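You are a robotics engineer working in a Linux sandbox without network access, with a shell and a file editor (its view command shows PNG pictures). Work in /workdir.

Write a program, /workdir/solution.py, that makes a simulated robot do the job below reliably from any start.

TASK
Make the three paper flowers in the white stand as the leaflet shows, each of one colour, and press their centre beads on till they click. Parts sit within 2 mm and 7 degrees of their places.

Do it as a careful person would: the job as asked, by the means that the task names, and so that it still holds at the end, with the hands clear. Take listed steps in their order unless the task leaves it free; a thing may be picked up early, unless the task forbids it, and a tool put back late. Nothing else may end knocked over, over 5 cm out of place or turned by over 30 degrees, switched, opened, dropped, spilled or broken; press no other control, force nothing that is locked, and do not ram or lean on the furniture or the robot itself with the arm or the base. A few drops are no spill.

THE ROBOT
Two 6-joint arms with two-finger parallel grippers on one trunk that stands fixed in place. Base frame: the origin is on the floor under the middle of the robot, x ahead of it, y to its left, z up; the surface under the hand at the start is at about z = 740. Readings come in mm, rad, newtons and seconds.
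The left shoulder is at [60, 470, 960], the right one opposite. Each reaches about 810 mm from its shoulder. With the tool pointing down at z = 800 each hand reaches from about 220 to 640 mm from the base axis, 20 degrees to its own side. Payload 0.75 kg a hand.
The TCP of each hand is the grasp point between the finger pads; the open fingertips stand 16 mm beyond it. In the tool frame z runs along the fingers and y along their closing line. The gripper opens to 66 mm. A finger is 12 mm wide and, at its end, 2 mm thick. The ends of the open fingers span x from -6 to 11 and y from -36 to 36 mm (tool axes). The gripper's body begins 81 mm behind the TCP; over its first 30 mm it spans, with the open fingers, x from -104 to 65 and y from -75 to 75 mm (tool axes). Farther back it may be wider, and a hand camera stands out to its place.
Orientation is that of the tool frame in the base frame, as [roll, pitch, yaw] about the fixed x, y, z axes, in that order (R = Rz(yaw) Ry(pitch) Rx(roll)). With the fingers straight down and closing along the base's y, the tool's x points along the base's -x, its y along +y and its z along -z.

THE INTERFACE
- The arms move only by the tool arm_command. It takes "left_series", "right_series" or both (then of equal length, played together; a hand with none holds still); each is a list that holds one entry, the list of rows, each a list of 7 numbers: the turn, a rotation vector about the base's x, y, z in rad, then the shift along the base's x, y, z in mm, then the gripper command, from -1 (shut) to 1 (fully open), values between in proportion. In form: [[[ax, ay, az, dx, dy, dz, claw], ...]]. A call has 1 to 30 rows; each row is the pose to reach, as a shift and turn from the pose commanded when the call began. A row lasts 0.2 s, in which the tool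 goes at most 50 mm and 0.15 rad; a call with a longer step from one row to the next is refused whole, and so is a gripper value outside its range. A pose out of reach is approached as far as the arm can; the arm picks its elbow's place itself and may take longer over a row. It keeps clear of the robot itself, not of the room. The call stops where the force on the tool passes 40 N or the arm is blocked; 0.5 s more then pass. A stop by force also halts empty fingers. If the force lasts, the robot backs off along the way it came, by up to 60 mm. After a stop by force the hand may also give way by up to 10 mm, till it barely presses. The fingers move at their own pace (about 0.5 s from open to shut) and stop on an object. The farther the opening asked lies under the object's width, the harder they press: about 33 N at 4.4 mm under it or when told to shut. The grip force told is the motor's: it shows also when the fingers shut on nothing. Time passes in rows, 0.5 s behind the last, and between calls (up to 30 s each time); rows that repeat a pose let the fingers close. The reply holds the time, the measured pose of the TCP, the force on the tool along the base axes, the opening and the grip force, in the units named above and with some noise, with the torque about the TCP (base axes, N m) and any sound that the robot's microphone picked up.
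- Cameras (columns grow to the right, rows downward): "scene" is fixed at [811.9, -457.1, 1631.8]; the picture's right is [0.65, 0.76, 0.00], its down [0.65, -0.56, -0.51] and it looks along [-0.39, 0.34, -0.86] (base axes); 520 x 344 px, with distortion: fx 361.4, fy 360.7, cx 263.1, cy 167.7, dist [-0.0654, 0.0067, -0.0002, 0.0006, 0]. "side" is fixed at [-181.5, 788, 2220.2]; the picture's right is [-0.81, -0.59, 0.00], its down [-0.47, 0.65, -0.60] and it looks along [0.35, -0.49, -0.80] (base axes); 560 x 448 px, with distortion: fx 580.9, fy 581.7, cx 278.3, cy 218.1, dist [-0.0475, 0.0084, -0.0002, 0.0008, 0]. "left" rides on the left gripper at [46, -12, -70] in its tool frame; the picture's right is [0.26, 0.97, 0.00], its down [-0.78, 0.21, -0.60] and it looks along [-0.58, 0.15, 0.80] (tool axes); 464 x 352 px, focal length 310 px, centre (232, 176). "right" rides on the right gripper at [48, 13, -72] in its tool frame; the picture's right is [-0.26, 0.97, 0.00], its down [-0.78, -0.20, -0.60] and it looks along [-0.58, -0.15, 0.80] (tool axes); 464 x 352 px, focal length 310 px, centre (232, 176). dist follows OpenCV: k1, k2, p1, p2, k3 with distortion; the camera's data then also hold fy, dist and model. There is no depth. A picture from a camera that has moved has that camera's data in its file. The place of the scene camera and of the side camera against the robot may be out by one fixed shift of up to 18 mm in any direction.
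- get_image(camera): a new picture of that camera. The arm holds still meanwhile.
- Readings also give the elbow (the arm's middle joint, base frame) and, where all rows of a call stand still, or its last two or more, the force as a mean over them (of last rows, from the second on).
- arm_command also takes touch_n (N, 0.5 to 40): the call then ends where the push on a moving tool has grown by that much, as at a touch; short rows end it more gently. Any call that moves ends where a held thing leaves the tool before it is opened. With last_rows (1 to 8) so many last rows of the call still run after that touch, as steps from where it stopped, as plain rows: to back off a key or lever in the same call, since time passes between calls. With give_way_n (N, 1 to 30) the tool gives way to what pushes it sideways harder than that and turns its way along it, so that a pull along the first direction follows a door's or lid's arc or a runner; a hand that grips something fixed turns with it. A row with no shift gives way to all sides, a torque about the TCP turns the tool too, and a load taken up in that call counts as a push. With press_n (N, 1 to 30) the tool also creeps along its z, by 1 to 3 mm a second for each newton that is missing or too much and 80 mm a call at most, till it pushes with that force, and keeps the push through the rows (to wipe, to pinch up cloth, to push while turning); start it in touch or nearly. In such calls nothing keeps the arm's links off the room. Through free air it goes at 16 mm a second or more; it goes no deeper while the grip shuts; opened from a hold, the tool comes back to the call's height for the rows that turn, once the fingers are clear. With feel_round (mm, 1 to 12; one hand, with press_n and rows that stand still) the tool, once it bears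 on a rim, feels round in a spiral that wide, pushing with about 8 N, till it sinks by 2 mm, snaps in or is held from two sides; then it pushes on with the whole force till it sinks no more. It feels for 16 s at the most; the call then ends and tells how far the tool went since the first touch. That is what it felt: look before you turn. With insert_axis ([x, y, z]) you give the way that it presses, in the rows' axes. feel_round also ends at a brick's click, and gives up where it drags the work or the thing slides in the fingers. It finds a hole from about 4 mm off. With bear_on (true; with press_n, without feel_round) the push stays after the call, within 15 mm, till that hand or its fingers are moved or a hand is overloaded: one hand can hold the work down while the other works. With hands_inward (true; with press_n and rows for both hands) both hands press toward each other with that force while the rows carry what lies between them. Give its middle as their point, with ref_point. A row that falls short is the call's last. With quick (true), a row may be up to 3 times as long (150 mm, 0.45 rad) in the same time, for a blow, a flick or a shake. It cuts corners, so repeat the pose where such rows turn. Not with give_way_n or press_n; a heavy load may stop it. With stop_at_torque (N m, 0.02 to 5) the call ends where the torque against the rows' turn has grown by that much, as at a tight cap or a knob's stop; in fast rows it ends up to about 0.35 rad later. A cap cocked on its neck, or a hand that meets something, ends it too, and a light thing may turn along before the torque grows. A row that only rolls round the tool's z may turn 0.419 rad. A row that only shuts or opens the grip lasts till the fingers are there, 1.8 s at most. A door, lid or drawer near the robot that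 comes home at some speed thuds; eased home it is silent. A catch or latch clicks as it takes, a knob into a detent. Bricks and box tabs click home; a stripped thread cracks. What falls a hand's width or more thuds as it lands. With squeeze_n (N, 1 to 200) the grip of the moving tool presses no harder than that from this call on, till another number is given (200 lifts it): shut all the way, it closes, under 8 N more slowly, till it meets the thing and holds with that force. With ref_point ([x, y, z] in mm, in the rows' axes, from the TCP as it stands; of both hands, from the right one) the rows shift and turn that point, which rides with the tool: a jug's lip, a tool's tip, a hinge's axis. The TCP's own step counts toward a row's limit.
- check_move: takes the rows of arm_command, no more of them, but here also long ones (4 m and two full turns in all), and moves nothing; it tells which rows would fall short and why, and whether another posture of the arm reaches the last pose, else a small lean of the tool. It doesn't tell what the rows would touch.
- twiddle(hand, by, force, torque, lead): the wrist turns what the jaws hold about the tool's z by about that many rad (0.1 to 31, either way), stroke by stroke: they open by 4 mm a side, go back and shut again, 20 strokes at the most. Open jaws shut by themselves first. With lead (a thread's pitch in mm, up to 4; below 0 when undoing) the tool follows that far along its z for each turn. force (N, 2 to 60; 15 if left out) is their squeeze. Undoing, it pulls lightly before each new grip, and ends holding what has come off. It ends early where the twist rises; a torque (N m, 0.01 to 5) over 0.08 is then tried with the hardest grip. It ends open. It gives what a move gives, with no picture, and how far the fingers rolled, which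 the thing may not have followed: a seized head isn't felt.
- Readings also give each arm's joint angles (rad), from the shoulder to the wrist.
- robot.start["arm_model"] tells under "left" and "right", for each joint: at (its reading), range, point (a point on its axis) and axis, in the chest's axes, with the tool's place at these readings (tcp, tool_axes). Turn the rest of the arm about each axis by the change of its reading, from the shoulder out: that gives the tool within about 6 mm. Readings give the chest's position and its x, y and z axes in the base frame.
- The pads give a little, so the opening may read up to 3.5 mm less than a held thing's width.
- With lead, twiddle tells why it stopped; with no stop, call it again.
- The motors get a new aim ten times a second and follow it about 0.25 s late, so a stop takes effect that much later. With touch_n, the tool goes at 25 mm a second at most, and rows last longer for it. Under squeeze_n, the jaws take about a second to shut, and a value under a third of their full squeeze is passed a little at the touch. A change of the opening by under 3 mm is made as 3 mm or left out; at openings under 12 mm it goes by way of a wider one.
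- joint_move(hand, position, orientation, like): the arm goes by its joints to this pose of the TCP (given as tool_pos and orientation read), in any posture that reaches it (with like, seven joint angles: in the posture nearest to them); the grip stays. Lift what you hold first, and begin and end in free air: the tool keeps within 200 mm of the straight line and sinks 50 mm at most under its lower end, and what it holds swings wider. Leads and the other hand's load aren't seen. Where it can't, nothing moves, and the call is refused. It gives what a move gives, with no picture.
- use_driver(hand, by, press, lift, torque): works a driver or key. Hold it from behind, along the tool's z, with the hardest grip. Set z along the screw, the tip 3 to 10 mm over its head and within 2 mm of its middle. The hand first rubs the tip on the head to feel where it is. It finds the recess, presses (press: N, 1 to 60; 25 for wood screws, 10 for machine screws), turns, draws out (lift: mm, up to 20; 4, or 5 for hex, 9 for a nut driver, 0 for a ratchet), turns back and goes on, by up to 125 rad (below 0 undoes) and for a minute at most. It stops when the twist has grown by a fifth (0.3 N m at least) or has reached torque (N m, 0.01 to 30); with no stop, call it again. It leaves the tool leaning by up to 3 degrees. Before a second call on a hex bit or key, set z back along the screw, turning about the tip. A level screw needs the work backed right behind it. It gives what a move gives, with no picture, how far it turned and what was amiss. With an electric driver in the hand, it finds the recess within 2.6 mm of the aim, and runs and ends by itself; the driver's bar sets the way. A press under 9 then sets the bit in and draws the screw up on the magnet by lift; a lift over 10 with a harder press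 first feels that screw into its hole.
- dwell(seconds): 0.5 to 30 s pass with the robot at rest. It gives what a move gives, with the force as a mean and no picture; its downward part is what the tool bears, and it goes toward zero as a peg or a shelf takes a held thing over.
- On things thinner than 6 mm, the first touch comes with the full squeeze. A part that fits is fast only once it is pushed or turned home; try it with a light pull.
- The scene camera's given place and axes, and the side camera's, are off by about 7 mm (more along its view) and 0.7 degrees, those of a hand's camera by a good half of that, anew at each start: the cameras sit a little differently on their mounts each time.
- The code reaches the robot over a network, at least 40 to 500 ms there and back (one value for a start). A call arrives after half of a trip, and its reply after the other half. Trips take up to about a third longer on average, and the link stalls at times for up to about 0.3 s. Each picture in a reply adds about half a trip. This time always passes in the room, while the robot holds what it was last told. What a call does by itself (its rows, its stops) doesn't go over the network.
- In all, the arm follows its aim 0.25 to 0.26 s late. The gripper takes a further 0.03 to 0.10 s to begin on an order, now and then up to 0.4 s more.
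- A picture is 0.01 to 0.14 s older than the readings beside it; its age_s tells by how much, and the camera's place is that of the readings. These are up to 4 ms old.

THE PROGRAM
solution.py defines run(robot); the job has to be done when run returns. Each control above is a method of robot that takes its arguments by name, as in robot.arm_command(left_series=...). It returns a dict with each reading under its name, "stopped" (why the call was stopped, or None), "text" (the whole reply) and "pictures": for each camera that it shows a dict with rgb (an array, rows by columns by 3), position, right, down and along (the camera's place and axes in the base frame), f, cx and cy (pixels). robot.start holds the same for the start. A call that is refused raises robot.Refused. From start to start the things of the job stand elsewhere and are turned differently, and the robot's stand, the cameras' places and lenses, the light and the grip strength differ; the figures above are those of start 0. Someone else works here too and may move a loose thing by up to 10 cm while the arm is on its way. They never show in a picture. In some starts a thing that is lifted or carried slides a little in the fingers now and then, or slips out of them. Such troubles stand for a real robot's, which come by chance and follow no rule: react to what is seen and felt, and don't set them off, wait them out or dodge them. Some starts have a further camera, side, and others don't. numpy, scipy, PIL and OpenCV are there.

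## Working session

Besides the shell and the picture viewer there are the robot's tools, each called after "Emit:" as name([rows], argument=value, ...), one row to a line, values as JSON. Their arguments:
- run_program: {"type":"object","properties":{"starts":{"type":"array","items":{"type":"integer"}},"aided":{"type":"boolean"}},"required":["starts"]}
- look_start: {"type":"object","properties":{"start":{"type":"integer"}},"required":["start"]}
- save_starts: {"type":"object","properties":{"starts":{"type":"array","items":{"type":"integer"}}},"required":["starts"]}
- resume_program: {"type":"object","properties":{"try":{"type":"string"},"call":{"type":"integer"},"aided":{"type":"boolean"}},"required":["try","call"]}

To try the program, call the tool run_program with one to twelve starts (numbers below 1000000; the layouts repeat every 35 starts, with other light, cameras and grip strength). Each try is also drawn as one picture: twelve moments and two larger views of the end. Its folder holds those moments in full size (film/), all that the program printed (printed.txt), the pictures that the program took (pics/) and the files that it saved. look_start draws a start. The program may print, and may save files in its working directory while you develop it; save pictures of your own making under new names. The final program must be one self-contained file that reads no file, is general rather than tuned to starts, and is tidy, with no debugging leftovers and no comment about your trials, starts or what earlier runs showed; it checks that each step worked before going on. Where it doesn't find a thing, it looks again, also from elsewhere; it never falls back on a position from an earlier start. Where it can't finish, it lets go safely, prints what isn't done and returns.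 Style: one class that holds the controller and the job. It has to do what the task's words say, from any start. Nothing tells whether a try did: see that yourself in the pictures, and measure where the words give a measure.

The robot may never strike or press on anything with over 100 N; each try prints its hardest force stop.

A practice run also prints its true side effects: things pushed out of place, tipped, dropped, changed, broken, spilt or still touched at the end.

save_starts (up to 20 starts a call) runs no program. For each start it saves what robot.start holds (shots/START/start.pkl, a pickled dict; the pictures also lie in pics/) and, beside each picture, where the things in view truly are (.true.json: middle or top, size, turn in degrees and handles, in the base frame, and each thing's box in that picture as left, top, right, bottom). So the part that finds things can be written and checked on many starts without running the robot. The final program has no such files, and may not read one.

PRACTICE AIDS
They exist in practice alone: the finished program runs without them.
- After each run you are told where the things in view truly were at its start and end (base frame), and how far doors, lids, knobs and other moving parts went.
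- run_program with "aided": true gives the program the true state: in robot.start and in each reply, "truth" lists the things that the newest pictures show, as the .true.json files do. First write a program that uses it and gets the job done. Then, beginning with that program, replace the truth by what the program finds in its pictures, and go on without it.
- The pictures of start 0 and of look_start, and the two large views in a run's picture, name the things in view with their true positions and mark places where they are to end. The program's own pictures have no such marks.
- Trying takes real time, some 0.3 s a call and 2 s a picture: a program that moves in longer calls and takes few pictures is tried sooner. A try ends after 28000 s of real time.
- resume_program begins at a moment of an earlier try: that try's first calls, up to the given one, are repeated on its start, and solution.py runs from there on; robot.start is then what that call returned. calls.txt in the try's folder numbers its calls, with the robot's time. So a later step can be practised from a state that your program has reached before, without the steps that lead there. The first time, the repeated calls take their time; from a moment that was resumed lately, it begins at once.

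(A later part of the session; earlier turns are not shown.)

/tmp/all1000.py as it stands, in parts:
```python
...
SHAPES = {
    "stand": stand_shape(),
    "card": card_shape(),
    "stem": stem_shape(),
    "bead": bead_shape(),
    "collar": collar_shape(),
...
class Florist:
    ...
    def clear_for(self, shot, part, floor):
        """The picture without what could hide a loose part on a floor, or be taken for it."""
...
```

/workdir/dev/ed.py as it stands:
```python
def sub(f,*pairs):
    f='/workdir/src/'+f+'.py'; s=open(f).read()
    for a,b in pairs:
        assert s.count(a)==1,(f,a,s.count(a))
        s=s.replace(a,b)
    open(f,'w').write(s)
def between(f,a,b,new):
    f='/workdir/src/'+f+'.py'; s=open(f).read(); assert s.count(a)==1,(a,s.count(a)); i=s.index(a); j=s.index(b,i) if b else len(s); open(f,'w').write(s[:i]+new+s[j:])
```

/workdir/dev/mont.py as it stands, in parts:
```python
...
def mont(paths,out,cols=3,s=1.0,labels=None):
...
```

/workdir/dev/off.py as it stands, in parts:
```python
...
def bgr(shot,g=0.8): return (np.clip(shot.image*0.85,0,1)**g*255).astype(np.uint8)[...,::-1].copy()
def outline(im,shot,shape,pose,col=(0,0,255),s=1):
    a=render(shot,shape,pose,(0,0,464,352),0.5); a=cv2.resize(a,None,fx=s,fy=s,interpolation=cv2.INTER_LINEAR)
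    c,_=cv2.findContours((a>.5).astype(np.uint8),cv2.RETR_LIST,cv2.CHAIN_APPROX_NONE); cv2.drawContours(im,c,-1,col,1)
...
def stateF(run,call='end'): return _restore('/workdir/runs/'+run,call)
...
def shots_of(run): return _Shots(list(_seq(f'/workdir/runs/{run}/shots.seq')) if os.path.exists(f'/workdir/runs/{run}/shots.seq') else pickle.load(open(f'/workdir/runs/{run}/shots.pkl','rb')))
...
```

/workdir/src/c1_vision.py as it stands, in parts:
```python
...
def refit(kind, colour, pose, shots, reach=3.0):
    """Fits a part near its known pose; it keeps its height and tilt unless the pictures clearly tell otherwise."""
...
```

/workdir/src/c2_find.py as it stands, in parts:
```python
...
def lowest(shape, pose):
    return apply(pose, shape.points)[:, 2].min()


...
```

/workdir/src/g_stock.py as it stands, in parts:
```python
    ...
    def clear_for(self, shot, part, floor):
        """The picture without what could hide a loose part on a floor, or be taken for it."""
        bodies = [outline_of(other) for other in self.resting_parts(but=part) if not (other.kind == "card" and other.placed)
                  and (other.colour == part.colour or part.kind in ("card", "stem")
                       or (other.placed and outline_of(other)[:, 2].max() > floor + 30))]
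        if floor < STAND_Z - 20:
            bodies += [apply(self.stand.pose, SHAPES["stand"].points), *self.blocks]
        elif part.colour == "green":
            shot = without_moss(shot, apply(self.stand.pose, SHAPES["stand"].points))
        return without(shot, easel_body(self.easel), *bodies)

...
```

```bash
cd /workdir; cat src/i_skills.py
```

```text
    # ------------------------------------------------------------ handling

    def shut(self, side, squeeze):
        self.set_opening(side, 0)
        self.send(side, [self.arms[side].aim] * 2, squeeze_n=squeeze)

    def grips(self, side):
        """Whether the shut fingers stand as far apart as their part is wide."""
        arm = self.arms[side]
        return max(0.8 * arm.held.width - 4, 2) < arm.opening < arm.held.width + 4

    def open_to(self, side, opening):
        """Moves the fingers gently to an opening."""
        arm = self.arms[side]
        self.set_opening(side, opening)
        self.send(side, [arm.aim] * 3, squeeze_n=5)
        if arm.opening < opening - 1.5:
            print('blocked', opening, arm.opening)  # DEBUG

    def let_go(self, side, pose, gap=12.0):
        """Opens the fingers by a gap and notes the pose that the part should drop into."""
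        arm = self.arms[side]
        part, arm.held = arm.held.part, None
        part.pose = pose
        if part.kind == "bead":
            self.shut(side, 4)
        self.open_to(side, min(GRASPS[part.kind].width + gap, OPEN))

    def free_view(self, side, opening):
        """The pixels of a hand's picture that the fingers leave free at an opening."""
        return self.past_fingers(Record(**{**vars(self.arms[side].shot), "opening": opening}))

    def seen_from(self, side, poses, points):
        """Where points would lie in the hand's picture at other poses of the tool."""
        shot = self.arms[side].shot
        return project(shot, apply(shot.tool @ invert(poses), points))

    def check_place(self, part, shot):
        """Corrects a loose part's pose from a close picture, and makes sure that it lies about as expected."""
        shape, before = SHAPES[part.kind], part.pose
        top = find_pin(shot, apply(before, STEM * UP), 6) if part.kind == "stem" and before[2, 2] > 0.5 else None
        if top is not None:
            part.sure, pose = True, frame(top - STEM * UP)
        else:
            view = self.clear_for(stalk_view(shot, before) if part.kind == "stem" else shot, part, lowest(shape, before) + 3)
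            pose, miss = refit(part.kind, part.colour, before, [view], 4)
            agrees = length(apply(pose, shape.hull) - apply(before, shape.hull)).max() < 4
            part.sure, pose = miss < FAIR_MISS[part.kind] + 0.15 * agrees, self.settled(part.kind, pose)
            part.sure &= lowest(shape, pose) > TABLE_Z - 5
            print('check', part.kind, _p(before), '->', _p(pose), round(float(miss), 3))  # DEBUG
        if part.sure:
            part.pose = pose
        if not part.sure or length(apply(pose, shape.hull) - apply(before, shape.hull)).max() > 9:
            raise RuntimeError(f"the {NAMES[part.kind]} isn't where it was")

    def ease_up(self, side):
        """Lifts the fingertips just off what they bear on, so that they can close."""
        print('ease', self.arms[side].opening)  # DEBUG
        self.glide(side, shifted(self.tool_pose(side), 0.8 * UP), force=np.zeros(3))

    def pick(self, part, plan):
        """Takes a part up, with a last look at it from just above."""
        side, table = plan.side, GRASPS[part.kind]
        arm, tool = self.arms[side], part.pose @ plan.grasp
        body, (width, gape) = apply(part.pose, SHAPES[part.kind].hull), span(part.kind, part.pose, plan.slack)
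        above = shifted(tool, max(45, body[:, 2].max() + 18 - apply(tool, FINGERTIPS)[2]) * UP)
        opening = OPEN if self.room(side, above[None], OPEN, self.obstacles())[0] > 12 else gape
        in_view = sample(self.free_view(side, opening), self.seen_from(side, above, body)).mean() > 0.6
        in_view = part.kind == "stem" or (looks_down(tool) and (in_view or part.kind == "card"))
        if not in_view:
            self.check_place(part, next(self.views_of(body, 140, 1), arm.shot))
        self.set_opening(side, opening)
        self.travel(side, above)
        if in_view:
            self.check_place(part, self.look(side))
        tool, part.sure = part.pose @ plan.grasp, False
        if opening > gape + 3:
            self.open_to(side, gape)
        self.set_opening(side, gape)
        near = length(self.steer(side, shifted(tool, 14 * UP), within=(1.5, 2.0), tries=2, pace=12.0)) < 7
        if not near or length(miss := self.steer(side, tool, tries=3, pace=6.0)) > 3.5:
            raise RuntimeError(f"the fingers don't get round the {NAMES[part.kind]}")
        if miss[2] > 1:
            self.ease_up(side)
        self.shut(side, table.squeeze)
        if arm.opening > width + 0.5:
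            self.ease_up(side)
            self.shut(side, table.squeeze)
        off = invert(self.tool_pose(side)) @ tool
        centred = frame(apply(off, FINGERTIPS) * [1, 0, 1], turn(turn_between(frame(), off) * [0, 1, 0])) @ frame(-FINGERTIPS)
        arm.held = Record(part=part, pose=centred @ invert(plan.grasp), width=width, detours=plan.detours, tries=0,
                          bound=None)
        print('shut', part.kind, side, arm.opening, 'miss', miss.round(1), _p(tool))  # DEBUG
        if not self.grips(side):
            self.let_go(side, part.pose)
            raise RuntimeError(f"the fingers missed the {NAMES[part.kind]}")
        self.rise(side, 45 if part.kind == "stem" else 35, pace=6.0)
        self.fit_load(self.look(side))
        part.misses, part.shaded = 0, False

    def past_load(self, shot):
        """The picture without what the hand holds."""
        held = self.arms[shot.side].held
        if not held:
            return shot
        shape = SHAPES[held.part.kind]
        return without(shot, apply(shot.tool @ held.pose, shape.hull + 1.5 * np.sign(shape.hull - shape.centre)))

    def fit_load(self, shot):
        """Finds how the part lies in the hand; returns whether the picture showed that well."""
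        held = self.arms[shot.side].held
        part, pose = held.part, shot.tool @ held.pose
        if not self.grips(shot.side):
            raise RuntimeError(f"the {NAMES[part.kind]} has slipped from the fingers")
        if part.kind == "stem":
            seen = find_held_stem(shot, pose) if held.pose[0, 2] > 0.3 else None
            print('load stem', None if seen is None else ((seen - pose)[:3, 3].round(1), np.degrees(turn_between(pose, seen)).round(1)), shot.opening)  # DEBUG
            held.pose = held.pose if seen is None else invert(shot.tool) @ seen
            return seen is not None
        view = self.alone(shot, part)
        if shown(view, SHAPES[part.kind], pose) < 0.15:
            print('load hidden')  # DEBUG
            return False
        pose, miss = refit(part.kind, part.colour, pose, [view])
        print('load', part.kind, 'moved', (pose - shot.tool @ held.pose)[:3, 3].round(1), 'turn', np.degrees(turn_between(shot.tool @ held.pose, pose)).round(1), 'miss %.3f shown %.2f' % (miss, shown(view, SHAPES[part.kind], pose)), shot.opening)  # DEBUG
        if miss < FAIR_MISS[part.kind] + 0.1:
            held.pose = invert(shot.tool) @ pose
        return miss < FAIR_MISS[part.kind]

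    def peek(self, side, pose, points, other=None):
        """A picture of some points past the hand's load, from near a pose, with little behind the load that looks like it.

        Given another picture, it is taken from a different direction than that one.
        """
        arm = self.arms[side]
        beside = self.past_load(arm.shot).clear
        shifts = np.concatenate([ring(radius, lift, count=16) for radius in range(0, 121, 8) for lift in (0, 15, 35)])
        free = grow(np.pad(beside, 1), -9)[1:-1, 1:-1]
        shifts = shifts[sample(free, self.seen_from(side, shifted(pose, shifts), points)).all(-1)]
        poses, eye = shifted(pose, shifts), arm.model.mount[:3, 3]
        ways = unit(points.mean(0) - apply(poses, eye))
        costs = length(shifts) / 50 + 3 * length(ways[:, :2]) + 0.3 * strain(self.joints_for(side, poses), 1.0)
        for part in self.lookalikes(arm.held.part):
            pixels = self.seen_from(side, poses, as_balls(part.kind, part.pose)[:, :3])
            costs += np.minimum(0.15 * sample(grow(arm.shot.clear & ~beside, 6), pixels).sum(-1), 1.5)
        if other:
            costs -= 9 * np.minimum(length(ways - unit(points.mean(0) - other.pose[:3, 3])), 0.45)
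        obstacles = self.obstacles()
        for k in np.argsort(costs)[:np.isfinite(costs).sum()]:
            if self.room(side, poses[k:k + 1], arm.opening, obstacles)[0] > 6:
                self.travel(side, poses[k])
                return self.look(side)
        return None

    def sight(self, side, pose, finder, guess, reach):
        """Finds a hole or a pin past the hand's load, and checks the load too; None if there is no view of it."""
        shot = None
        for _ in range(3):
            shot = self.peek(side, pose, guess + ring(reach, 0), shot)
            if shot is None:
                return None
            self.fit_load(shot)
            spot = finder(self.past_load(shot), guess, reach)
            if spot is not None:
                print('sight', (spot - guess).round(1))  # DEBUG
                return spot
        self.stand.sure = False
        raise RuntimeError("the stand isn't where it was")

    def tool_for(self, side, kind, flower):
        """The tool's pose in the frame of the held part's place, chosen anew if the part has turned in the fingers."""
        held = self.arms[side].held
        goal = self.release_pose(kind, flower)
        tools, costs = self.give_costs(side, held.part, invert(held.pose)[None], goal, slack=1.0)
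        costs = costs[0] + 0.1 * length(self.joints_for(side, tools[0]) - self.arms[side].joints)
        if costs.min() == np.inf:
            held.tries = TRIES_PER_GRASP
            raise RuntimeError(f"the {NAMES[kind]} sits badly in the fingers")
        return shifted(tools[0, np.argmin(costs)], -goal[:3, 3])

    def line_up(self, side, flower, finder, guess, reach, height):
        """Finds a hole or pin from a height over it; returns it and the tool's pose with the held part's foot there."""
        kind = self.arms[side].held.part.kind
        for _ in range(2):
            planned = self.tool_for(side, kind, flower)
            guess = self.sight(side, shifted(planned, guess + height * UP), finder, guess, reach)
            if guess is None:
                raise RuntimeError(f"there is no view past the {NAMES[kind]}")
            tool = self.tool_for(side, kind, flower)
            if length(turn_between(planned, tool)) < 0.12:
                break
        return guess, shifted(tool, guess)

    def upright_at(self, side, spot):
        """The tool's pose, turned as little as can be, with the held part upright and its foot at a spot."""
        grasp = self.arms[side].held.pose
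        axes = (self.tool_pose(side) @ grasp)[:3, :3]
        return frame(spot, turn(np.cross(axes[:, 2], UP)) @ axes) @ invert(grasp)

    def post_watcher(self, side, hole, tried):
        """Brings the other hand, if it can, to where it sees the held stem over a hole from a side not yet tried."""
        watcher, arm, tool = OTHER[side], self.arms[side], self.tool_pose(side)
        busy = arm_balls(side, arm.joints)
        obstacles = np.r_[self.obstacles(), busy, busy + [0, 0, 60, 0]]
        poses, costs = map(np.concatenate, zip(*(
            self.viewpoints(watcher, hole + np.outer([0, 25, 50], UP), distance, SIDEWAYS, obstacles) for distance in (200, 260, 320))))
        ways = (hole - apply(poses, self.arms[watcher].model.mount[:3, 3])) * [1, 1, 0]
        costs += length(ways) / 100 + 8 * (unit(ways) @ unit(np.cross(tool[:3, 1], UP))) ** 2
        for part in self.lookalikes(arm.held.part):
            if part.kind == "stem" and length((part.pose[:3, 3] - hole)[:2]) < 2.5 * PITCH:
                costs += 2 * (np.abs(np.cross(unit(ways), part.pose[:3, 3] - hole)[:, 2]) < 20)
        for way in tried:
            costs += 4 * (unit(ways) @ way > 0.97)
        if not len(costs):
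            return False
        tried.append(unit(ways)[np.argmin(costs)])
        print('watcher', _p(poses[np.argmin(costs)]), costs.min().round(1), ways[np.argmin(costs)].round())  # DEBUG
        self.set_opening(watcher, OPEN)
        self.travel(watcher, poses[np.argmin(costs)], alone=False)
        return True

    def watch_stem(self, side, hole):
        """Corrects the held stem's swing, which its own hand can't see; returns whether the other hand's picture showed it."""
        held, tool, shot = self.arms[side].held, self.tool_pose(side), self.look(OTHER[side])
        pose = tool @ held.pose
        seen = find_card_hole(without(shot, apply(pose, rings((4.5, 0), (4.5, 60)))), hole, 7, 0.27)
        if seen is None:
            return False
        shot.pose = shifted(shot.pose, hole - seen)
        way = unit(np.cross(tool[:3, 1], UP))
        swing = find_swing(shot, pose, way)
        print('watch', (seen - hole).round(1), way.round(2), (pose[:3, 3] - hole).round(1))  # DEBUG
        if swing is not None:
            held.pose = invert(tool) @ frame(pose[:3, 3] + swing * way, turn(np.cross(way, UP) * swing / SHOULDER_Z) @ pose[:3, :3])
        return swing is not None

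    def lower(self, side, tool, heights, contact):
        """Brings the held part down in exact steps toward a pose of the tool; under a height it may be touching.

        It gives up where the part is held up. Returns by how much the tool is still too high.
        """
        foot = self.arms[side].held.pose[:3, 3]
        for height in heights:
            if height > contact:
                self.steer(side, shifted(tool, height * UP), foot, (0.55, 1.3))
            else:
                self.glide(side, shifted(tool, height * UP), foot, force=np.zeros(3))
            place = apply(self.tool_pose(side), foot) - apply(tool, foot)
            print('  lowered', round(height, 1), (place - height * UP).round(1))  # DEBUG
            if height <= contact and place[2] > height + 3.5:
                break
        return place[2] - heights[-1]

    def jiggle(self, side):
        """Circles and bobs the hand a little, so that a part that bears on a hole's rim finds the hole."""
        aim = self.arms[side].aim
        circle = np.r_[ring(2.5, 0, count=4), ring(4.5, 0, count=6)]
        self.send(side, [shifted(aim, shift + rise * UP) for shift in circle for rise in (4, 4, -3, -3)] + [aim])

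    def went_in(self, side, left):
        """Whether the held part came down freely, without being pushed up or over in the fingers."""
        held, shot = self.arms[side].held, self.look(side)
        before = held.pose
        if not self.fit_load(shot):
            held.pose = before
        change = shot.tool @ held.pose @ invert(before) @ invert(shot.tool)
        middle = apply(shot.tool @ before, SHAPES[held.part.kind].centre)
        return left + (apply(change, middle) - middle)[2] < 3 and change[2, 2] > 0.985

    def draw(self, side, pose, shift):
        """Bears lightly on a flat thing with shut fingertips, at a pose of the tool, and draws it along by a shift."""
        self.set_opening(side, 0)
        self.travel(side, shifted(pose, 20 * UP))
        self.shut(side, 30)
        self.steer(side, shifted(pose, 3 * UP), CORNER, (2.0, 1.5), 2)
        self.glide(side, shifted(pose, -1.5 * UP), CORNER, 3.0, force=-NUDGE * UP)
        start = self.tool_pose(side)
        for drag in (0.4, 0.7, 1.0):
            self.glide(side, shifted(start, shift), CORNER, max(1.5, length(shift) / 12), force=NUDGE * (drag * unit(shift) - UP))
            gone = apply(self.tool_pose(side), CORNER) - apply(start, CORNER)
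            print('nudge', side, shift.round(1), drag, gone.round(1), (apply(start, CORNER) - apply(pose, CORNER)).round(1))  # DEBUG
            if gone @ unit(shift) > 0.9 * length(shift) - 0.5:
                break
        self.glide(side, self.tool_pose(side), CORNER, force=-0.5 * NUDGE * UP)
        self.glide(side, shifted(self.tool_pose(side), 10 * UP), CORNER, 4.0, force=np.zeros(3))

    def nudge(self, spot, shift):
        """Draws a spot of the card along by a small shift."""
        axes, tilts = all_round(20, 30, 40, 50)
        poses = frame(spot, axes) @ frame(-CORNER)
        side, best = self.easiest([shifted(poses, 6 * UP)], tilts, 0, self.obstacles())
        self.draw(side, poses[best], shift)

    def contacts(self, part, way):
        """How fingertips can move a loose part some way: each with the spots that they pass, whether they draw it, and a cost."""
        shape = SHAPES[part.kind]
        middle, body = apply(part.pose, shape.centre), as_balls(part.kind, part.pose)[:, :3]
        spots = middle + np.outer(np.linspace(((body - middle) @ way).min() - 13, SHOVE - shape.radius, 4), way)
        for rise, cost in ((-3, 0.0), (5, 1.0)):
            height = max(middle[2] + rise, self.floor_under(spots, 8).max() + 2.5)
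            yield spots * [1, 1, 0] + height * UP, False, cost
        if part.kind not in ROUND and abs(part.pose[2, 2]) > 0.9:
            hub = apply(part.pose, np.outer([0, shape.hub], UP))
            yield hub[np.argmax(hub[:, 2])] + np.outer(np.linspace(0, SHOVE, 4), way), True, 2.0

    def shove_cost(self, part, way):
        """How poor it is to move a loose part some way: for what it passes, and for where it ends."""
        obstacles, body = self.obstacles(but=part), as_balls(part.kind, part.pose)[:, :3]
        swept = np.concatenate([body + share * SHOVE * way for share in (0.33, 0.67, 1)])
        crowded = np.exp(np.clip(obstacles[:, 3] - cdist(swept, obstacles[:, :3]), -60, 0).max() / 4 + 3)
        step = self.floor_under(swept, 0).max() > self.floor_under(body, 0).max()
        cramped = max(SHAPES[part.kind].radius + 15 - on_grid(self.plain, body.mean(0, keepdims=True) + SHOVE * way)[0], 0) / 20
        return crowded + 8 * step + cramped + min(self.take_costs(part, shifted(part.pose, SHOVE * way), keep=6).min(), 7)

    def shove(self, part):
        """Pushes or draws a part that can't be grasped where it lies to a better place, with shut fingertips."""
        obstacles, body = self.obstacles(but=part), as_balls(part.kind, part.pose)
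        part.sure, part.misses, best = False, 0, Record(cost=np.inf)
        if length(self.fixtures[:, :3] - part.pose[:3, 3]).min() < 5 or (part.kind == "stem" and part.pose[2, 2] > 0.9):
            return
        axes, tilts = all_round(12, 25, 37, 48)
        ways = ring(1, 0, count=16)
        for poor, way in sorted(zip((self.shove_cost(part, way) for way in ways), ways), key=lambda choice: choice[0]):
            for (spots, draws, cost), side in product(self.contacts(part, way), SIDES):
                least = poor + cost + 1.5 * self.arms[side].parked
                if least < best.cost:
                    poses = frame(spots[:, None] + np.outer(5 * np.sin(tilts), UP), axes) @ frame([-3.6, 0, -TIP])
                    costs = (least + self.pose_costs(side, poses[0], 0, obstacles if draws else np.r_[obstacles, body], 25, 1.0)
                             + self.pose_costs(side, poses[1:], 0, obstacles, 25, 1.0).max(0))
                    if costs.min() < best.cost:
                        best = Record(cost=costs.min(), side=side, poses=poses[:, np.argmin(costs)], way=way, draws=draws)
        if best.cost == np.inf:
            raise RuntimeError(f"there is no way to push the {NAMES[part.kind]} free")
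        print('shove', part.kind, best.side, best.way.round(2), best.draws, round(best.cost, 1), _p(best.poses[0]))  # DEBUG
        if best.draws:
            self.draw(best.side, best.poses[0], SHOVE * best.way)
        else:
            self.set_opening(best.side, 0)
            self.travel(best.side, shifted(best.poses[0], 25 * UP))
            self.shut(best.side, 30)
            if length(self.steer(best.side, best.poses[0], within=(2.0, 1.5), tries=2, pace=6.0)) > 5:
                raise RuntimeError(f"the fingertips don't get behind the {NAMES[part.kind]}")
            self.glide(best.side, best.poses[-1], pace=5.0, force=np.zeros(3))
        part.pose = shifted(part.pose, SHOVE * best.way)
        part.pose[2, 3] += self.floor_under(part.pose[:3, 3]) - lowest(SHAPES[part.kind], part.pose)
        self.rise(best.side, 20)
        self.open_to(best.side, 25)
        self.rise(best.side, 20)

    def take_hold(self, part, pose, goal):
        """Grips a part where it lies on its pin, so that it can be brought to a goal; returns the hand."""
        table = TWISTS[part.kind]
        grasps = (table.symmetry @ table.poses[:, None]).reshape(-1, 4, 4)
        side, best = self.easiest([pose @ grasps, goal @ grasps], np.repeat(table.costs, len(table.symmetry)), table.gape,
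                                  self.obstacles_round(pose))
        grasp = grasps[best]
        self.set_opening(side, table.gape)
        self.travel(side, shifted(pose @ grasp, 40 * UP))
        tip = apply(pose, (STEM - STACK[part.kind][0]) * UP)
        if (top := find_pin(self.look(side), tip, 5)) is not None:
            pose = shifted(pose, top - tip)
        self.steer(side, shifted(pose @ grasp, 10 * UP), within=(1.0, 2.0), tries=3)
        for height in (0, -1.5, -3):
            self.steer(side, shifted(pose @ grasp, height * UP), within=(0.9, 0.9), tries=3, pace=5.0)
            self.shut(side, table.squeeze)
            print('take hold', part.kind, side, (self.tool_pose(side) - pose @ grasp)[:3, 3].round(1), self.arms[side].opening)  # DEBUG
            if self.arms[side].opening > table.width - 2:
                self.arms[side].held = Record(part=part, pose=invert(self.tool_pose(side)) @ pose, width=table.width, bound=None)
                return side
            self.open_to(side, table.gape)
        raise RuntimeError(f"the fingers missed the {NAMES[part.kind]}")

    def put_down(self, side, flower):
        """Sets the held part down on the bare table, at the rest from which it gets on best."""
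        held = self.arms[side].held
        part, best = held.part, Record(cost=np.inf)
        for detours in ([held.detours] if held.detours else []) + [None]:
            detours = detours or self.detours(part, flower, part.kind in ROUND)
            for rest, onward in zip(detours.rests, np.minimum(detours.onward, 50)):
                tools, costs = self.give_costs(side, part, invert(held.pose)[None], *release_at(part, rest), 0.4, 8)
                if costs.min() + onward < best.cost:
                    best = Record(cost=costs.min() + onward, rest=rest, tool=tools[0, np.argmin(costs)])
            if best.cost < np.inf:
                break
        else:
            raise RuntimeError(f"there is no room to put the {NAMES[part.kind]} down")
        print('put down', _p(best.rest), _p(best.tool), round(best.cost, 1))  # DEBUG
        for each in self.flowers:
            if np.allclose(best.rest, self.seat("stem", each)):
                self.plant(side, each)
                part.sure = True
                return
        self.travel(side, shifted(best.tool, 16 * UP))
        self.steer(side, shifted(best.tool, 5 * UP), within=(3.0, 1.5), tries=2)
        self.steer(side, best.tool, within=(3.0, 1.0), tries=2, pace=3.0)
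        part.sure = part.kind not in ROUND and (self.tool_pose(side) @ held.pose)[2, 2] > 0.85
        self.let_go(side, best.rest, 12 if part.sure or part.kind in ROUND else OPEN)
        self.rise(side, 35)

    def back_off(self):
        """After a mishap: lifts the working hand clear, and finds out whether it still holds its part."""
        for side, arm in self.arms.items():
            if arm.parked or not self.overview:
                continue
            before = self.tool_pose(side)
            if before[2, 3] < 940:
                self.rise(side, 35)
            if arm.held:
                self.shut(side, GRASPS[arm.held.part.kind].squeeze)
            if arm.held and not self.grips(side):
                part, bound = arm.held.part, arm.held.bound
                place = apply(before @ arm.held.pose, SHAPES[part.kind].centre)
                print(f"A {NAMES[part.kind]} has left the hand.")
                self.let_go(side, None)
                part.sure, part.last = False, np.r_[place[:2], self.floor_under(place) + 8]
                if bound and length((place - bound.seat[:3, 3])[:2]) < 8:
                    part.pose, part.placed = bound.seat, bound.holder
```

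```bash
cd /workdir; sed -n 1,75p runs/033_start68/trace.txt | cut -c1-200; echo; sed -n 1,50p runs/033_start74/trace.txt | cut -c1-200; cat dev/z7.py; cat dev/off.py
```

```text
loose green [510. -28.] 745.0 collar 0.052 [511.0, -26.6, 740.6] tilt 3.4 az -119 yaw 28.9
loose green [ 400. -116.] 745.0 collar 0.011 [400.5, -115.9, 747.7] tilt 2.7 az -47 yaw 0.6
loose green [ 458. -200.] 745.0 collar 0.01 [460.3, -197.0, 748.5] tilt 1.1 az -28 yaw 30.4
loose purple [300. 202.] 745.0 large 0.015 [295.3, 205.4, 740.5] tilt 4.1 az -92 yaw 36.6
loose purple [526. 358.] 745.0 middle 0.003 [520.5, 355.0, 747.7] tilt 0.4 az 2 yaw 9.8
loose purple [458. 436.] 745.0 small 0.02 [455.9, 432.9, 748.5] tilt 5.4 az 89 yaw 5.5
loose pink [440. 362.] 745.0 large 0.019 [432.1, 354.7, 748.4] tilt 1.7 az -137 yaw 30.3
loose pink [330. 468.] 745.0 middle 0.016 [330.0, 465.2, 747.6] tilt 4.9 az -93 yaw 4.3
loose pink [670. 352.] 745.0 small 0.009 [669.4, 351.9, 742.0] tilt 1.5 az -149 yaw 37.3
loose yellow [524. 436.] 745.0 large 0.011 [519.8, 437.2, 747.8] tilt 2.0 az -59 yaw 42.2
loose yellow [418. 280.] 745.0 middle 0.023 [417.6, 279.3, 748.1] tilt 3.5 az 166 yaw 17.9
loose yellow [344. 356.] 745.0 small 0.059 [343.9, 353.7, 747.2] tilt 1.9 az 51 yaw 15.0
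loose brown [ 494. -104.] 745.0 bead 0.013 [501.0, -105.7, 756.1] tilt 88.1 az 171 yaw -157.9
loose brown [576.  -2.] 745.0 bead 0.056 [578.3, -0.6, 741.6] tilt 10.5 az -166 yaw -2.3
loose brown [288. -36.] 745.0 bead 0.015 [287.6, -35.1, 740.7] tilt 6.4 az -41 yaw -0.3
== call 45 t 76 card None
plan card right cost 12.5 take 1.9 grasp 76 relay
   pic 20 call 47 right pick
check card [326.5, -198.2, 756.0] tilt 0.0 az -111 yaw 90.2 -> [327.0, -196.7, 756.0] tilt 0.0 az 0 yaw 90.5 0.037
shut card right 53.5 miss [0.6 0.8 0.6] [326.5, -137.6, 768.6] tilt 30.0 az -90 yaw -89.5
   pic 21 call 55 right pick
load card moved [0.6 0.5 0. ] turn [0.  0.  0.4] miss 0.039 shown 0.34 53.5
== call 55 t 127 card None
put down [424.8, 141.1, 787.0] tilt 0.0 az 0 yaw -138.4 [380.6, 101.6, 801.9] tilt 30.6 az 41 yaw 41.2 10.5
travel right 880 5.7 444
== call 63 t 144 card None
plan card left cost 4.5 take 2.4 grasp 56 direct
   pic 22 call 66 left pick
check card [424.8, 141.1, 787.0] tilt 0.0 az 0 yaw -138.4 -> [426.4, 144.5, 787.0] tilt 0.0 az 0 yaw -138.9 0.358
Trouble: the card isn't where it was.
== call 67 t 156 card None
   pic 23 call 69 left views_of
   pic 24 call 72 left views_of
== call 72 t 166 card None
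plan card left cost 4.3 take 2.2 grasp 56 direct
   pic 25 call 74 left pick
check card [425.9, 143.3, 787.0] tilt 0.0 az 26 yaw 41.2 -> [424.7, 142.7, 787.0] tilt 0.0 az 0 yaw 41.1 0.349
Trouble: the card isn't where it was.
== call 75 t 177 card None
   pic 26 call 77 left views_of
   pic 27 call 80 left views_of
== call 80 t 187 card None
plan card left cost 4.3 take 2.2 grasp 56 direct
   pic 28 call 83 left pick
check card [425.7, 143.4, 787.0] tilt 0.0 az 47 yaw 41.2 -> [424.9, 142.5, 787.0] tilt 0.0 az 0 yaw 41.1 0.354
Trouble: the card isn't where it was.
== call 84 t 203 card None
   pic 29 call 86 left views_of
   pic 30 call 89 left views_of
== call 89 t 213 card None
shove card left [-0. -1.  0.] False 23.9 [433.6, 244.5, 806.9] tilt 25.0 az -135 yaw -135.0
== call 97 t 237 card None
   pic 31 call 99 left views_of
   pic 32 call 102 left views_of
== call 102 t 248 card None
plan card left cost 4.2 take 2.1 grasp 56 direct
   pic 33 call 105 left pick
check card [440.4, 102.6, 787.0] tilt 0.0 az 29 yaw 23.5 -> [441.6, 103.4, 787.0] tilt 0.0 az 0 yaw 23.4 0.349
Trouble: the card isn't where it was.
== call 106 t 263 card None
   pic 34 call 108 left views_of
   pic 35 call 111 left views_of
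== call 111 t 275 card None
plan card left cost 4.2 take 2.1 grasp 56 direct
   pic 36 call 114 left pick
check card [440.7, 102.8, 787.0] tilt 0.0 az 15 yaw 23.6 -> [441.4, 103.4, 787.0] tilt 0.0 az 0 yaw 23.4 0.345
Trouble: the card isn't where it was.
== call 115 t 289 card None
   pic 37 call 117 left views_of
   pic 38 call 120 left views_of
== call 120 t 301 card None
plan card left cost 4.2 take 2.1 grasp 56 direct
   pic 39 call 123 left pick
check card [440.5, 102.7, 787.0] tilt 0.0 az 8 yaw 23.6 -> [441.7, 103.3, 787.0] tilt 0.0 az 0 yaw 23.4 0.347
Trouble: the card isn't where it was.

loose green [ 608. -128.] 745.0 collar 0.043 [607.5, -129.0, 748.0] tilt 1.5 az -146 yaw 44.9
loose green [ 446. -254.] 745.0 collar 0.015 [444.9, -252.2, 747.6] tilt 0.9 az -132 yaw 30.1
loose green [ 514. -254.] 745.0 collar 0.02 [514.9, -252.2, 747.2] tilt 1.8 az 23 yaw 29.9
loose purple [396. 234.] 745.0 large 0.008 [388.9, 232.6, 747.8] tilt 3.7 az 112 yaw 4.0
loose purple [584. 300.] 745.0 middle 0.002 [578.5, 298.4, 748.5] tilt 0.6 az -52 yaw 9.8
loose purple [560. 420.] 745.0 small 0.004 [557.5, 417.2, 747.9] tilt 2.8 az -53 yaw 20.5
loose pink [500. 302.] 745.0 large 0.017 [490.7, 298.6, 747.6] tilt 2.7 az -153 yaw 30.3
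loose pink [354. 386.] 745.0 middle 0.026 [353.1, 383.0, 748.4] tilt 1.9 az -102 yaw 59.0
loose pink [636. 156.] 745.0 small 0.006 [637.4, 155.9, 739.8] tilt 0.8 az -179 yaw -9.4
loose yellow [492. 216.] 745.0 middle 0.028 [490.6, 216.3, 747.7] tilt 1.1 az -114 yaw 58.1
loose yellow [736. 342.] 745.0 large 0.004 [738.4, 343.3, 740.0] tilt 3.1 az -148 yaw 34.3
loose yellow [402. 300.] 745.0 small 0.045 [402.1, 298.9, 747.4] tilt 5.7 az -77 yaw 15.6
loose brown [ 648. -306.] 745.0 bead 0.022 [651.4, -309.8, 741.4] tilt 30.3 az 96 yaw -2.3
loose brown [ 474. -104.] 745.0 bead 0.021 [469.2, -106.4, 749.8] tilt 62.6 az 17 yaw -160.2
loose brown [ 418. -106.] 745.0 bead 0.118 [419.6, -106.2, 741.5] tilt 4.7 az -162 yaw 119.4
== call 45 t 65 card None
plan card right cost 12.2 take 1.7 grasp 72 relay
   pic 20 call 47 right pick
check card [381.7, -252.4, 756.0] tilt 0.0 az -84 yaw 90.0 -> [381.5, -251.6, 756.0] tilt 0.0 az 0 yaw 90.0 0.043
shut card right 53.6 miss [ 0.7  0.  -0.1] [381.5, -194.2, 769.8] tilt 20.0 az -90 yaw -90.0
   pic 21 call 53 right pick
load card moved [-0.6 -0.   0. ] turn [-0.  -0.  -0.3] miss 0.090 shown 0.34 53.6
== call 53 t 107 card None
put down [424.5, 58.8, 787.0] tilt 0.0 az 0 yaw -104.6 [409.6, 2.7, 802.1] tilt 20.2 az 76 yaw 75.7 10.5
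travel right 880 3.2 502
== call 59 t 122 card None
plan card left cost 4.3 take 2.6 grasp 58 direct
   pic 22 call 62 left pick
check card [424.5, 58.8, 787.0] tilt 0.0 az 0 yaw -104.6 -> [423.2, 58.5, 787.0] tilt 0.0 az 0 yaw -104.3 0.424
Trouble: the card isn't where it was.
== call 63 t 132 card None
   pic 23 call 65 left views_of
   pic 24 call 68 left views_of
== call 68 t 143 card None
plan card left cost 4.3 take 2.6 grasp 58 direct
   pic 25 call 71 left pick
check card [423.3, 58.7, 787.0] tilt 0.0 az -76 yaw 75.7 -> [422.9, 59.0, 787.0] tilt 0.0 az 0 yaw 75.7 0.425
Trouble: the card isn't where it was.
== call 72 t 158 card None
   pic 26 call 74 left views_of
   pic 27 call 77 left views_of
== call 77 t 169 card None
plan card left cost 4.4 take 2.7 grasp 58 direct
   pic 28 call 80 left pick
check card [423.2, 59.2, 787.0] tilt 0.0 az -63 yaw 75.6 -> [423.0, 58.7, 787.0] tilt 0.0 az 0 yaw 75.7 0.421
Trouble: the card isn't where it was.
== call 81 t 184 card None
   pic 29 call 83 left views_of
   pic 30 call 86 left views_of
== call 86 t 195 card None
exec(open('/workdir/dev/off.py').read())
out=[];lab=[]
for a in sys.argv[1].split():
    st,i=a.rsplit(':',1); s=shots_of(st)[int(i)]
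    im=bgr(s)
    if len(sys.argv)>4 and s.held: outline(im,s,SHAPES[s.held[0]],s.tool@s.held[2])
    out.append(im); lab.append(a[-9:])
mont(out,"view/a.png",int(sys.argv[2]),float(sys.argv[3]),lab)
import sys,glob,pickle,time,json,os
os.environ['OMP_NUM_THREADS']='1'; os.environ['OPENBLAS_NUM_THREADS']='1'
_f='/tmp/all%d.py'%os.getuid(); _s=''.join(open(f).read() for f in sorted(glob.glob('/workdir/src/[a-y]*.py'))+['/workdir/dev/rec.py']); open(_f,'w').write(_s); exec(compile(_s,_f,'exec'))
sys.path.insert(0,'/workdir/dev'); from mont import mont; from plot import plot; from lay import layout
np.set_printoptions(precision=2,suppress=True,linewidth=220); cv2.setNumThreads(1)
def bgr(shot,g=0.8): return (np.clip(shot.image*0.85,0,1)**g*255).astype(np.uint8)[...,::-1].copy()
def outline(im,shot,shape,pose,col=(0,0,255),s=1):
    a=render(shot,shape,pose,(0,0,464,352),0.5); a=cv2.resize(a,None,fx=s,fy=s,interpolation=cv2.INTER_LINEAR)
    c,_=cv2.findContours((a>.5).astype(np.uint8),cv2.RETR_LIST,cv2.CHAIN_APPROX_NONE); cv2.drawContours(im,c,-1,col,1)
def loadF(st,path=None):
    F=Florist.__new__(Florist); F.__dict__=pickle.load(open(path or f'/tmp/F{st}.pkl','rb')); return F
def stateF(run,call='end'): return _restore('/workdir/runs/'+run,call)
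class _Shots:
    def __init__(s,S): s.S=S
    def __len__(s): return len(s.S)
    def __getitem__(s,i):
        x=Record(**vars(s.S[i])); x.masks={}
        if x.image.ndim<3: x.image=(cv2.imdecode(x.image,1)/x.white).astype(np.float32); x.clear=np.unpackbits(x.clear).reshape(352,464)>0
        else: x.image=x.image.astype(np.float32)
        return x
def shots_of(run): return _Shots(list(_seq(f'/workdir/runs/{run}/shots.seq')) if os.path.exists(f'/workdir/runs/{run}/shots.seq') else pickle.load(open(f'/workdir/runs/{run}/shots.pkl','rb')))
def log_of(run): return pickle.load(open(f'/workdir/runs/{run}/log.pkl','rb'))
def rectify(s,T,xr,yr,k=8,gamma=0.8):
    xs=np.arange(*xr,1/k); ys=np.arange(*yr,1/k); P=np.dstack([*np.meshgrid(xs,ys),np.zeros((len(ys),len(xs)))])
    px=project(s,apply(T,P)).astype(np.float32); return cv2.remap(bgr(s,gamma),px[...,0],px[...,1],cv2.INTER_CUBIC)
def newF(st):
    """the state after the survey of one of the recorded starts, in the present form"""
    G=loadF(st,f'/workdir/states/G{st}.pkl'); F=Florist(Record(start=pickle.load(open(f'/workdir/shots/{st}/start.pkl','rb'))))
    F.overview=G.overview
    for h,a in F.arms.items():
        for k in ('mount','white','aim','grip','synced','parked','errors','model','joints','opening'): setattr(a,k,getattr(G.arms[h],k))
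        a.shot=[s for s in F.overview if s.side==h][-1]
    F.reply=G.reply; F.rounds=1; F.find_furniture(); F.stand.pose=G.stand.pose; F.stand.sure=True
    if F.stand.pose[1,0]<0: F.stand.pose=F.stand.pose@frame(axes=rotation(2,np.pi))
    F.spot_parts(F.parts,F.overview); F.robot=None
    return F

def modern(F):
    F.bead=None; [p.__dict__.setdefault('shaded',False) for p in F.parts]; F.cardboard=grow(blur(votes(F.overview,"wood",TABLE_Z),8)>0.45,5); F.furnish()
    F.__dict__.pop('laid',None)
    for p in F.parts: p.placed=p.placed or None; p.clicked=False; p.miss=0.0; p.misses=0
    F.steps=[Record(kind=k,flower=f,patience=PATIENCE) for k,f in [("card",None),*((k,f) for k in STACK for f in F.flowers)]]
    return F
def loadS(st):
    F=loadF(st,f'/workdir/states/S{st}.pkl')
    for x in F.overview+[a.shot for a in F.arms.values()]: x.image=x.image.astype(np.float32)
    modern(F); F.plain=plainness(F.overview,F.cardboard)
    return F
def old(F):
    F.bead=None; [p.__dict__.setdefault('shaded',False) for p in F.parts]; F.cardboard=grow(blur(votes(F.overview,"wood",TABLE_Z),8)>0.45,5); F.furnish(); return F
```

```bash
cd /workdir; cat > dev/x1.py <<'E'
exec(open('/workdir/dev/off.py').read())
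out=[]
for run,call,pic in (('033_start68',63,22),('033_start74',59,22)):
    F=stateF(run,call); s=shots_of(run)[pic]; p=F.parts[0]; sh=SHAPES['card']
    v=F.clear_for(s,p,lowest(sh,p.pose)+3)
    im=bgr(s); outline(im,s,sh,p.pose); out.append(im)
    im=bgr(s); im[~v.clear]//=4; out.append(im)
    out.append(cv2.cvtColor((np.clip(tint_mask(v,'green') if 'tint_mask' in globals() else v.clear,0,1)*255).astype(np.uint8),cv2.COLOR_GRAY2BGR))
    print(refit('card','green',p.pose,[v],4)[1], refit('card','green',p.pose,[s],4)[1])
mont(out,'view/a.png',3,1.0)
E
python3 dev/x1.py; grep -n "def without_moss" -A14 src/c*.py; grep -n "^def " src/c1_vision.py src/c2_find.py
```

```text
0.3581926 0.012074358
0.4236188 0.004733435
src/c1_vision.py:217:def without_moss(shot, card):
src/c1_vision.py-218-    """The same picture, in which the yellower green of the card, given by its corners, doesn't count as green."""
src/c1_vision.py-219-    smooth, green, beside = blur(shot.image, 1.2) + 0.015, colour_mask(shot, "green"), without(shot, card).clear
src/c1_vision.py-220-    hue = np.degrees(heading(np.log(smooth[..., ::2] / smooth[..., 1:2])))
src/c1_vision.py-221-    moss = np.percentile(np.r_[hue[green & ~beside], [-118] * 50], 60)
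src/c1_vision.py-222-    return Record(**{**vars(shot), "masks": {"green": green & (beside | (hue < moss - 5.5))}})
src/c1_vision.py:4:def blur(image, sigma):
src/c1_vision.py:8:def grow(mask, pixels):
src/c1_vision.py:14:def white_of(pictures):
src/c1_vision.py:21:def colour_mask(shot, colour):
src/c1_vision.py:34:def blobs(mask, least):
src/c1_vision.py:41:def project(shot, points):
src/c1_vision.py:46:def rays(shot, pixels):
src/c1_vision.py:51:def on_level(shot, pixels, height):
src/c1_vision.py:57:def scale_at(shot, point):
src/c1_vision.py:62:def window(shot, points, margin):
src/c1_vision.py:69:def crop(image, box):
src/c1_vision.py:73:def render(shot, shape, pose, box, sigma=1.0):
src/c1_vision.py:91:def unmix(image, model, clear):
src/c1_vision.py:107:def fit(shape, colours, pose, shots, trust=(30.0, 30.0, 0.6, 1.0), stages=(3.0, 1.5, 0, 0)):
src/c1_vision.py:164:def refit(kind, colour, pose, shots, reach=3.0):
src/c1_vision.py:175:def petal_guesses(shot, colour):
src/c1_vision.py:193:def sample(image, pixels, outside=0):
src/c1_vision.py:202:def shown(shot, shape, pose):
src/c1_vision.py:207:def without(shot, *bodies):
src/c1_vision.py:217:def without_moss(shot, card):
src/c2_find.py:10:def from_above(shots, picture_of, height):
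src/c2_find.py:22:def mean_view(shots, picture_of, height):
src/c2_find.py:28:def votes(shots, colour, height):
src/c2_find.py:32:def edge_view(shots, height):
src/c2_find.py:43:def best_match(maps, pattern, reach, angles, allowed=True):
src/c2_find.py:60:def outline_pattern(half_u, half_v):
src/c2_find.py:70:def card_pattern(u, v, _):
src/c2_find.py:76:def find_board(shots, allowed, angles):
src/c2_find.py:82:def find_easel(shots):
src/c2_find.py:92:def easel_body(easel):
src/c2_find.py:97:def find_card(shots, height, allowed=True, least=0.45):
src/c2_find.py:103:def dots(shot, size):
src/c2_find.py:110:def find_bare_stand(shots, allowed=True):
src/c2_find.py:125:def find_dressed_stand(shots, allowed):
src/c2_find.py:134:def peaks(values, least, apart, most):
src/c2_find.py:143:def best_views(shots, shape, pose, count=3, least=0.5):
src/c2_find.py:149:def resting(shape, place, axes, floor):
src/c2_find.py:155:def lowest(shape, pose):
src/c2_find.py:159:def lying_guesses(kind):
src/c2_find.py:171:def crossing(shots, colour, place, floor):
src/c2_find.py:179:def mirrored(shape, pose, shot):
src/c2_find.py:188:def fit_loose(kinds, colour, place, floor, shots):
src/c2_find.py:222:def patchiness(shots, colour, floor):
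src/c2_find.py:228:def find_loose(shots, colour, kinds, floor, allowed, fair):
src/c2_find.py:249:def plainness(shots, taken):
src/c2_find.py:259:def on_grid(values, points):
src/c2_find.py:264:def find_standing_stems(shots, blocks):
src/c2_find.py:272:def logs_at(shot, points):
src/c2_find.py:280:def in_clear(shot, points):
src/c2_find.py:284:def woodenness(logs):
src/c2_find.py:291:def greenness(logs):
src/c2_find.py:298:def search(score, guess, reach, step, axes=np.eye(3)):
src/c2_find.py:308:def find_hole(shot, guess, reach):
src/c2_find.py:319:def find_card_hole(shot, guess, reach, least=0.5):
src/c2_find.py:339:def find_pin(shot, guess, reach):
src/c2_find.py:361:def find_pin_under(shot, pose, hub, guess):
src/c2_find.py:383:def find_spin(shot, kind, guess):
src/c2_find.py:404:def has_colour(shot, kind, colour, pose):
src/c2_find.py:412:def find_petals(shot, kind, colour, seat):
src/c2_find.py:427:def find_bloom(shot, colour, seat):
src/c2_find.py:435:def fit_edges(shot, outline, strength, moved, doubts, reaches, start=0.0):
src/c2_find.py:465:def find_rim(shot, guess):
src/c2_find.py:489:def find_held_stem(shot, guess):
src/c2_find.py:529:def find_swing(shot, guess, way):
src/c2_find.py:548:def stalk_view(shot, pose, *clutter):
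```

View /workdir/view/a.png

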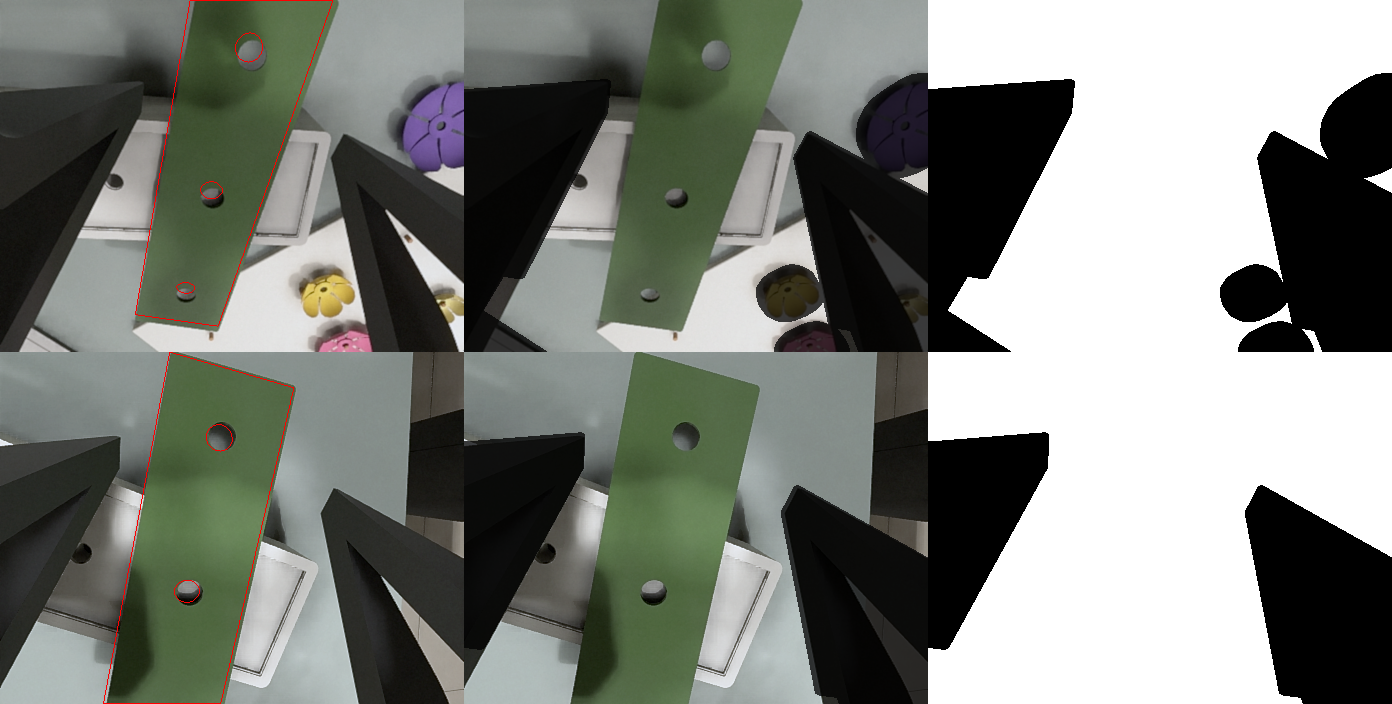

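```bash
cd /workdir; cp -r src src_old10; python3 - <<'E'
exec(open('/workdir/dev/ed.py').read())
sub('g_stock',('''        elif part.colour == "green":
''','''        elif part.kind in ("stem", "collar"):
'''))
E
grep -n "^== call.*bead" runs/033_start71/trace.txt | head -40; grep -n "Trouble" runs/033_start71/trace.txt | head -30
```

```text
748:== call 737 t 1342 bead pink
752:== call 742 t 1352 bead pink
760:== call 751 t 1375 bead pink
763:== call 759 t 1392 bead pink
770:== call 766 t 1411 bead pink
778:== call 775 t 1430 bead pink
794:== call 796 t 1470 bead pink
812:== call 816 t 1499 bead pink
816:== call 817 t 1499 bead purple
821:== call 822 t 1510 bead purple
829:== call 833 t 1538 bead purple
832:== call 840 t 1555 bead purple
840:== call 845 t 1564 bead purple
850:== call 850 t 1570 bead purple
855:== call 852 t 1572 bead purple
860:== call 854 t 1574 bead purple
880:== call 866 t 1591 bead purple
890:== call 871 t 1596 bead purple
900:== call 876 t 1601 bead purple
905:== call 878 t 1604 bead purple
910:== call 880 t 1606 bead purple
915:== call 882 t 1608 bead purple
935:== call 894 t 1624 bead purple
945:== call 899 t 1630 bead purple
955:== call 904 t 1635 bead purple
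960:== call 906 t 1637 bead purple
965:== call 908 t 1640 bead purple
970:== call 910 t 1642 bead yellow
975:== call 912 t 1644 bead yellow
980:== call 914 t 1647 bead yellow
1000:== call 926 t 1663 bead yellow
1010:== call 931 t 1669 bead yellow
1020:== call 936 t 1674 bead yellow
1025:== call 938 t 1676 bead yellow
1030:== call 940 t 1678 bead yellow
1035:== call 942 t 1680 bead yellow
1040:== call 944 t 1683 bead yellow
1045:== call 946 t 1685 bead yellow
1065:== call 958 t 1702 bead yellow
1075:== call 963 t 1707 bead yellow
22:Trouble: the right arm stopped (stopped in row 7 (right hand): the held thing left the tool; the commanded pose is now the measured one).
42:Trouble: the right arm stopped (stopped in row 5 (right hand): the held thing left the tool; the commanded pose is now the measured one).
312:Trouble: the right arm stopped (stopped in row 5 (right hand): the held thing left the tool; the commanded pose is now the measured one).
334:Trouble: the collar isn't in its place.
537:Trouble: the middle cup isn't where it was.
543:Trouble: the fingers missed the middle cup.
838:Trouble: the right arm stopped (stopped in row 7 (right hand): the arm was blocked; the commanded pose is now the measured one).
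849:Trouble: the right arm stopped (stopped in row 6 (right hand): the arm was blocked; the commanded pose is now the measured one).
854:Trouble: the right arm stopped (stopped in row 4 (right hand): the force on the tool passed its limit at 41 N (the readings are from after the stop); the commanded pose is now the measured one).
859:Trouble: the right arm stopped (stopped in row 5 (right hand): the force on the tool passed its limit at 40 N (the readings are from after the stop); the commanded pose is now the measured one).
878:Trouble: the right arm stopped (stopped in row 12 (right hand): the arm was blocked (forearm on something outside); the commanded pose is now the measured one).
889:Trouble: the right arm stopped (stopped in row 6 (right hand): the arm was blocked (hand on something outside); the commanded pose is now the measured one).
899:Trouble: the right arm stopped (stopped in row 6 (right hand): the arm was blocked (hand on something outside); the commanded pose is now the measured one).
904:Trouble: the right arm stopped (stopped in row 4 (right hand): the force on the tool passed its limit at 42 N (the readings are from after the stop); the commanded pose is now the measured one).
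909:Trouble: the right arm stopped (stopped in row 4 (right hand): the force on the tool passed its limit at 42 N (the readings are from after the stop); the commanded pose is now the measured one).
914:Trouble: the right arm stopped (stopped in row 4 (right hand): the force on the tool passed its limit at 40 N (the readings are from after the stop); the commanded pose is now the measured one).
933:Trouble: the right arm stopped (stopped in row 12 (right hand): the arm was blocked (forearm on something outside); the commanded pose is now the measured one).
944:Trouble: the right arm stopped (stopped in row 6 (right hand): the arm was blocked; the commanded pose is now the measured one).
954:Trouble: the right arm stopped (stopped in row 6 (right hand): the arm was blocked; the commanded pose is now the measured one).
959:Trouble: the right arm stopped (stopped in row 4 (right hand): the force on the tool passed its limit at 44 N (the readings are from after the stop); the commanded pose is now the measured one).
964:Trouble: the right arm stopped (stopped in row 4 (right hand): the force on the tool passed its limit at 42 N (the readings are from after the stop); the commanded pose is now the measured one).
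969:Trouble: the right arm stopped (stopped in row 4 (right hand): the force on the tool passed its limit at 41 N (the readings are from after the stop); the commanded pose is now the measured one).
974:Trouble: the right arm stopped (stopped in row 5 (right hand): the force on the tool passed its limit at 46 N (the readings are from after the stop); the commanded pose is now the measured one).
979:Trouble: the right arm stopped (stopped in row 5 (right hand): the force on the tool passed its limit at 43 N (the readings are from after the stop); the commanded pose is now the measured one).
998:Trouble: the right arm stopped (stopped in row 12 (right hand): the arm was blocked; the commanded pose is now the measured one).
1009:Trouble: the right arm stopped (stopped in row 6 (right hand): the arm was blocked (hand on something outside); the commanded pose is now the measured one).
1019:Trouble: the right arm stopped (stopped in row 6 (right hand): the arm was blocked (hand on something outside); the commanded pose is now the measured one).
1024:Trouble: the right arm stopped (stopped in row 4 (right hand): the force on the tool passed its limit at 42 N (the readings are from after the stop); the commanded pose is now the measured one).
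1029:Trouble: the right arm stopped (stopped in row 4 (right hand): the force on the tool passed its limit at 40 N (the readings are from after the stop); the commanded pose is now the measured one).
1034:Trouble: the right arm stopped (stopped in row 4 (right hand): the force on the tool passed its limit at 40 N (the readings are from after the stop); the commanded pose is now the measured one).
```

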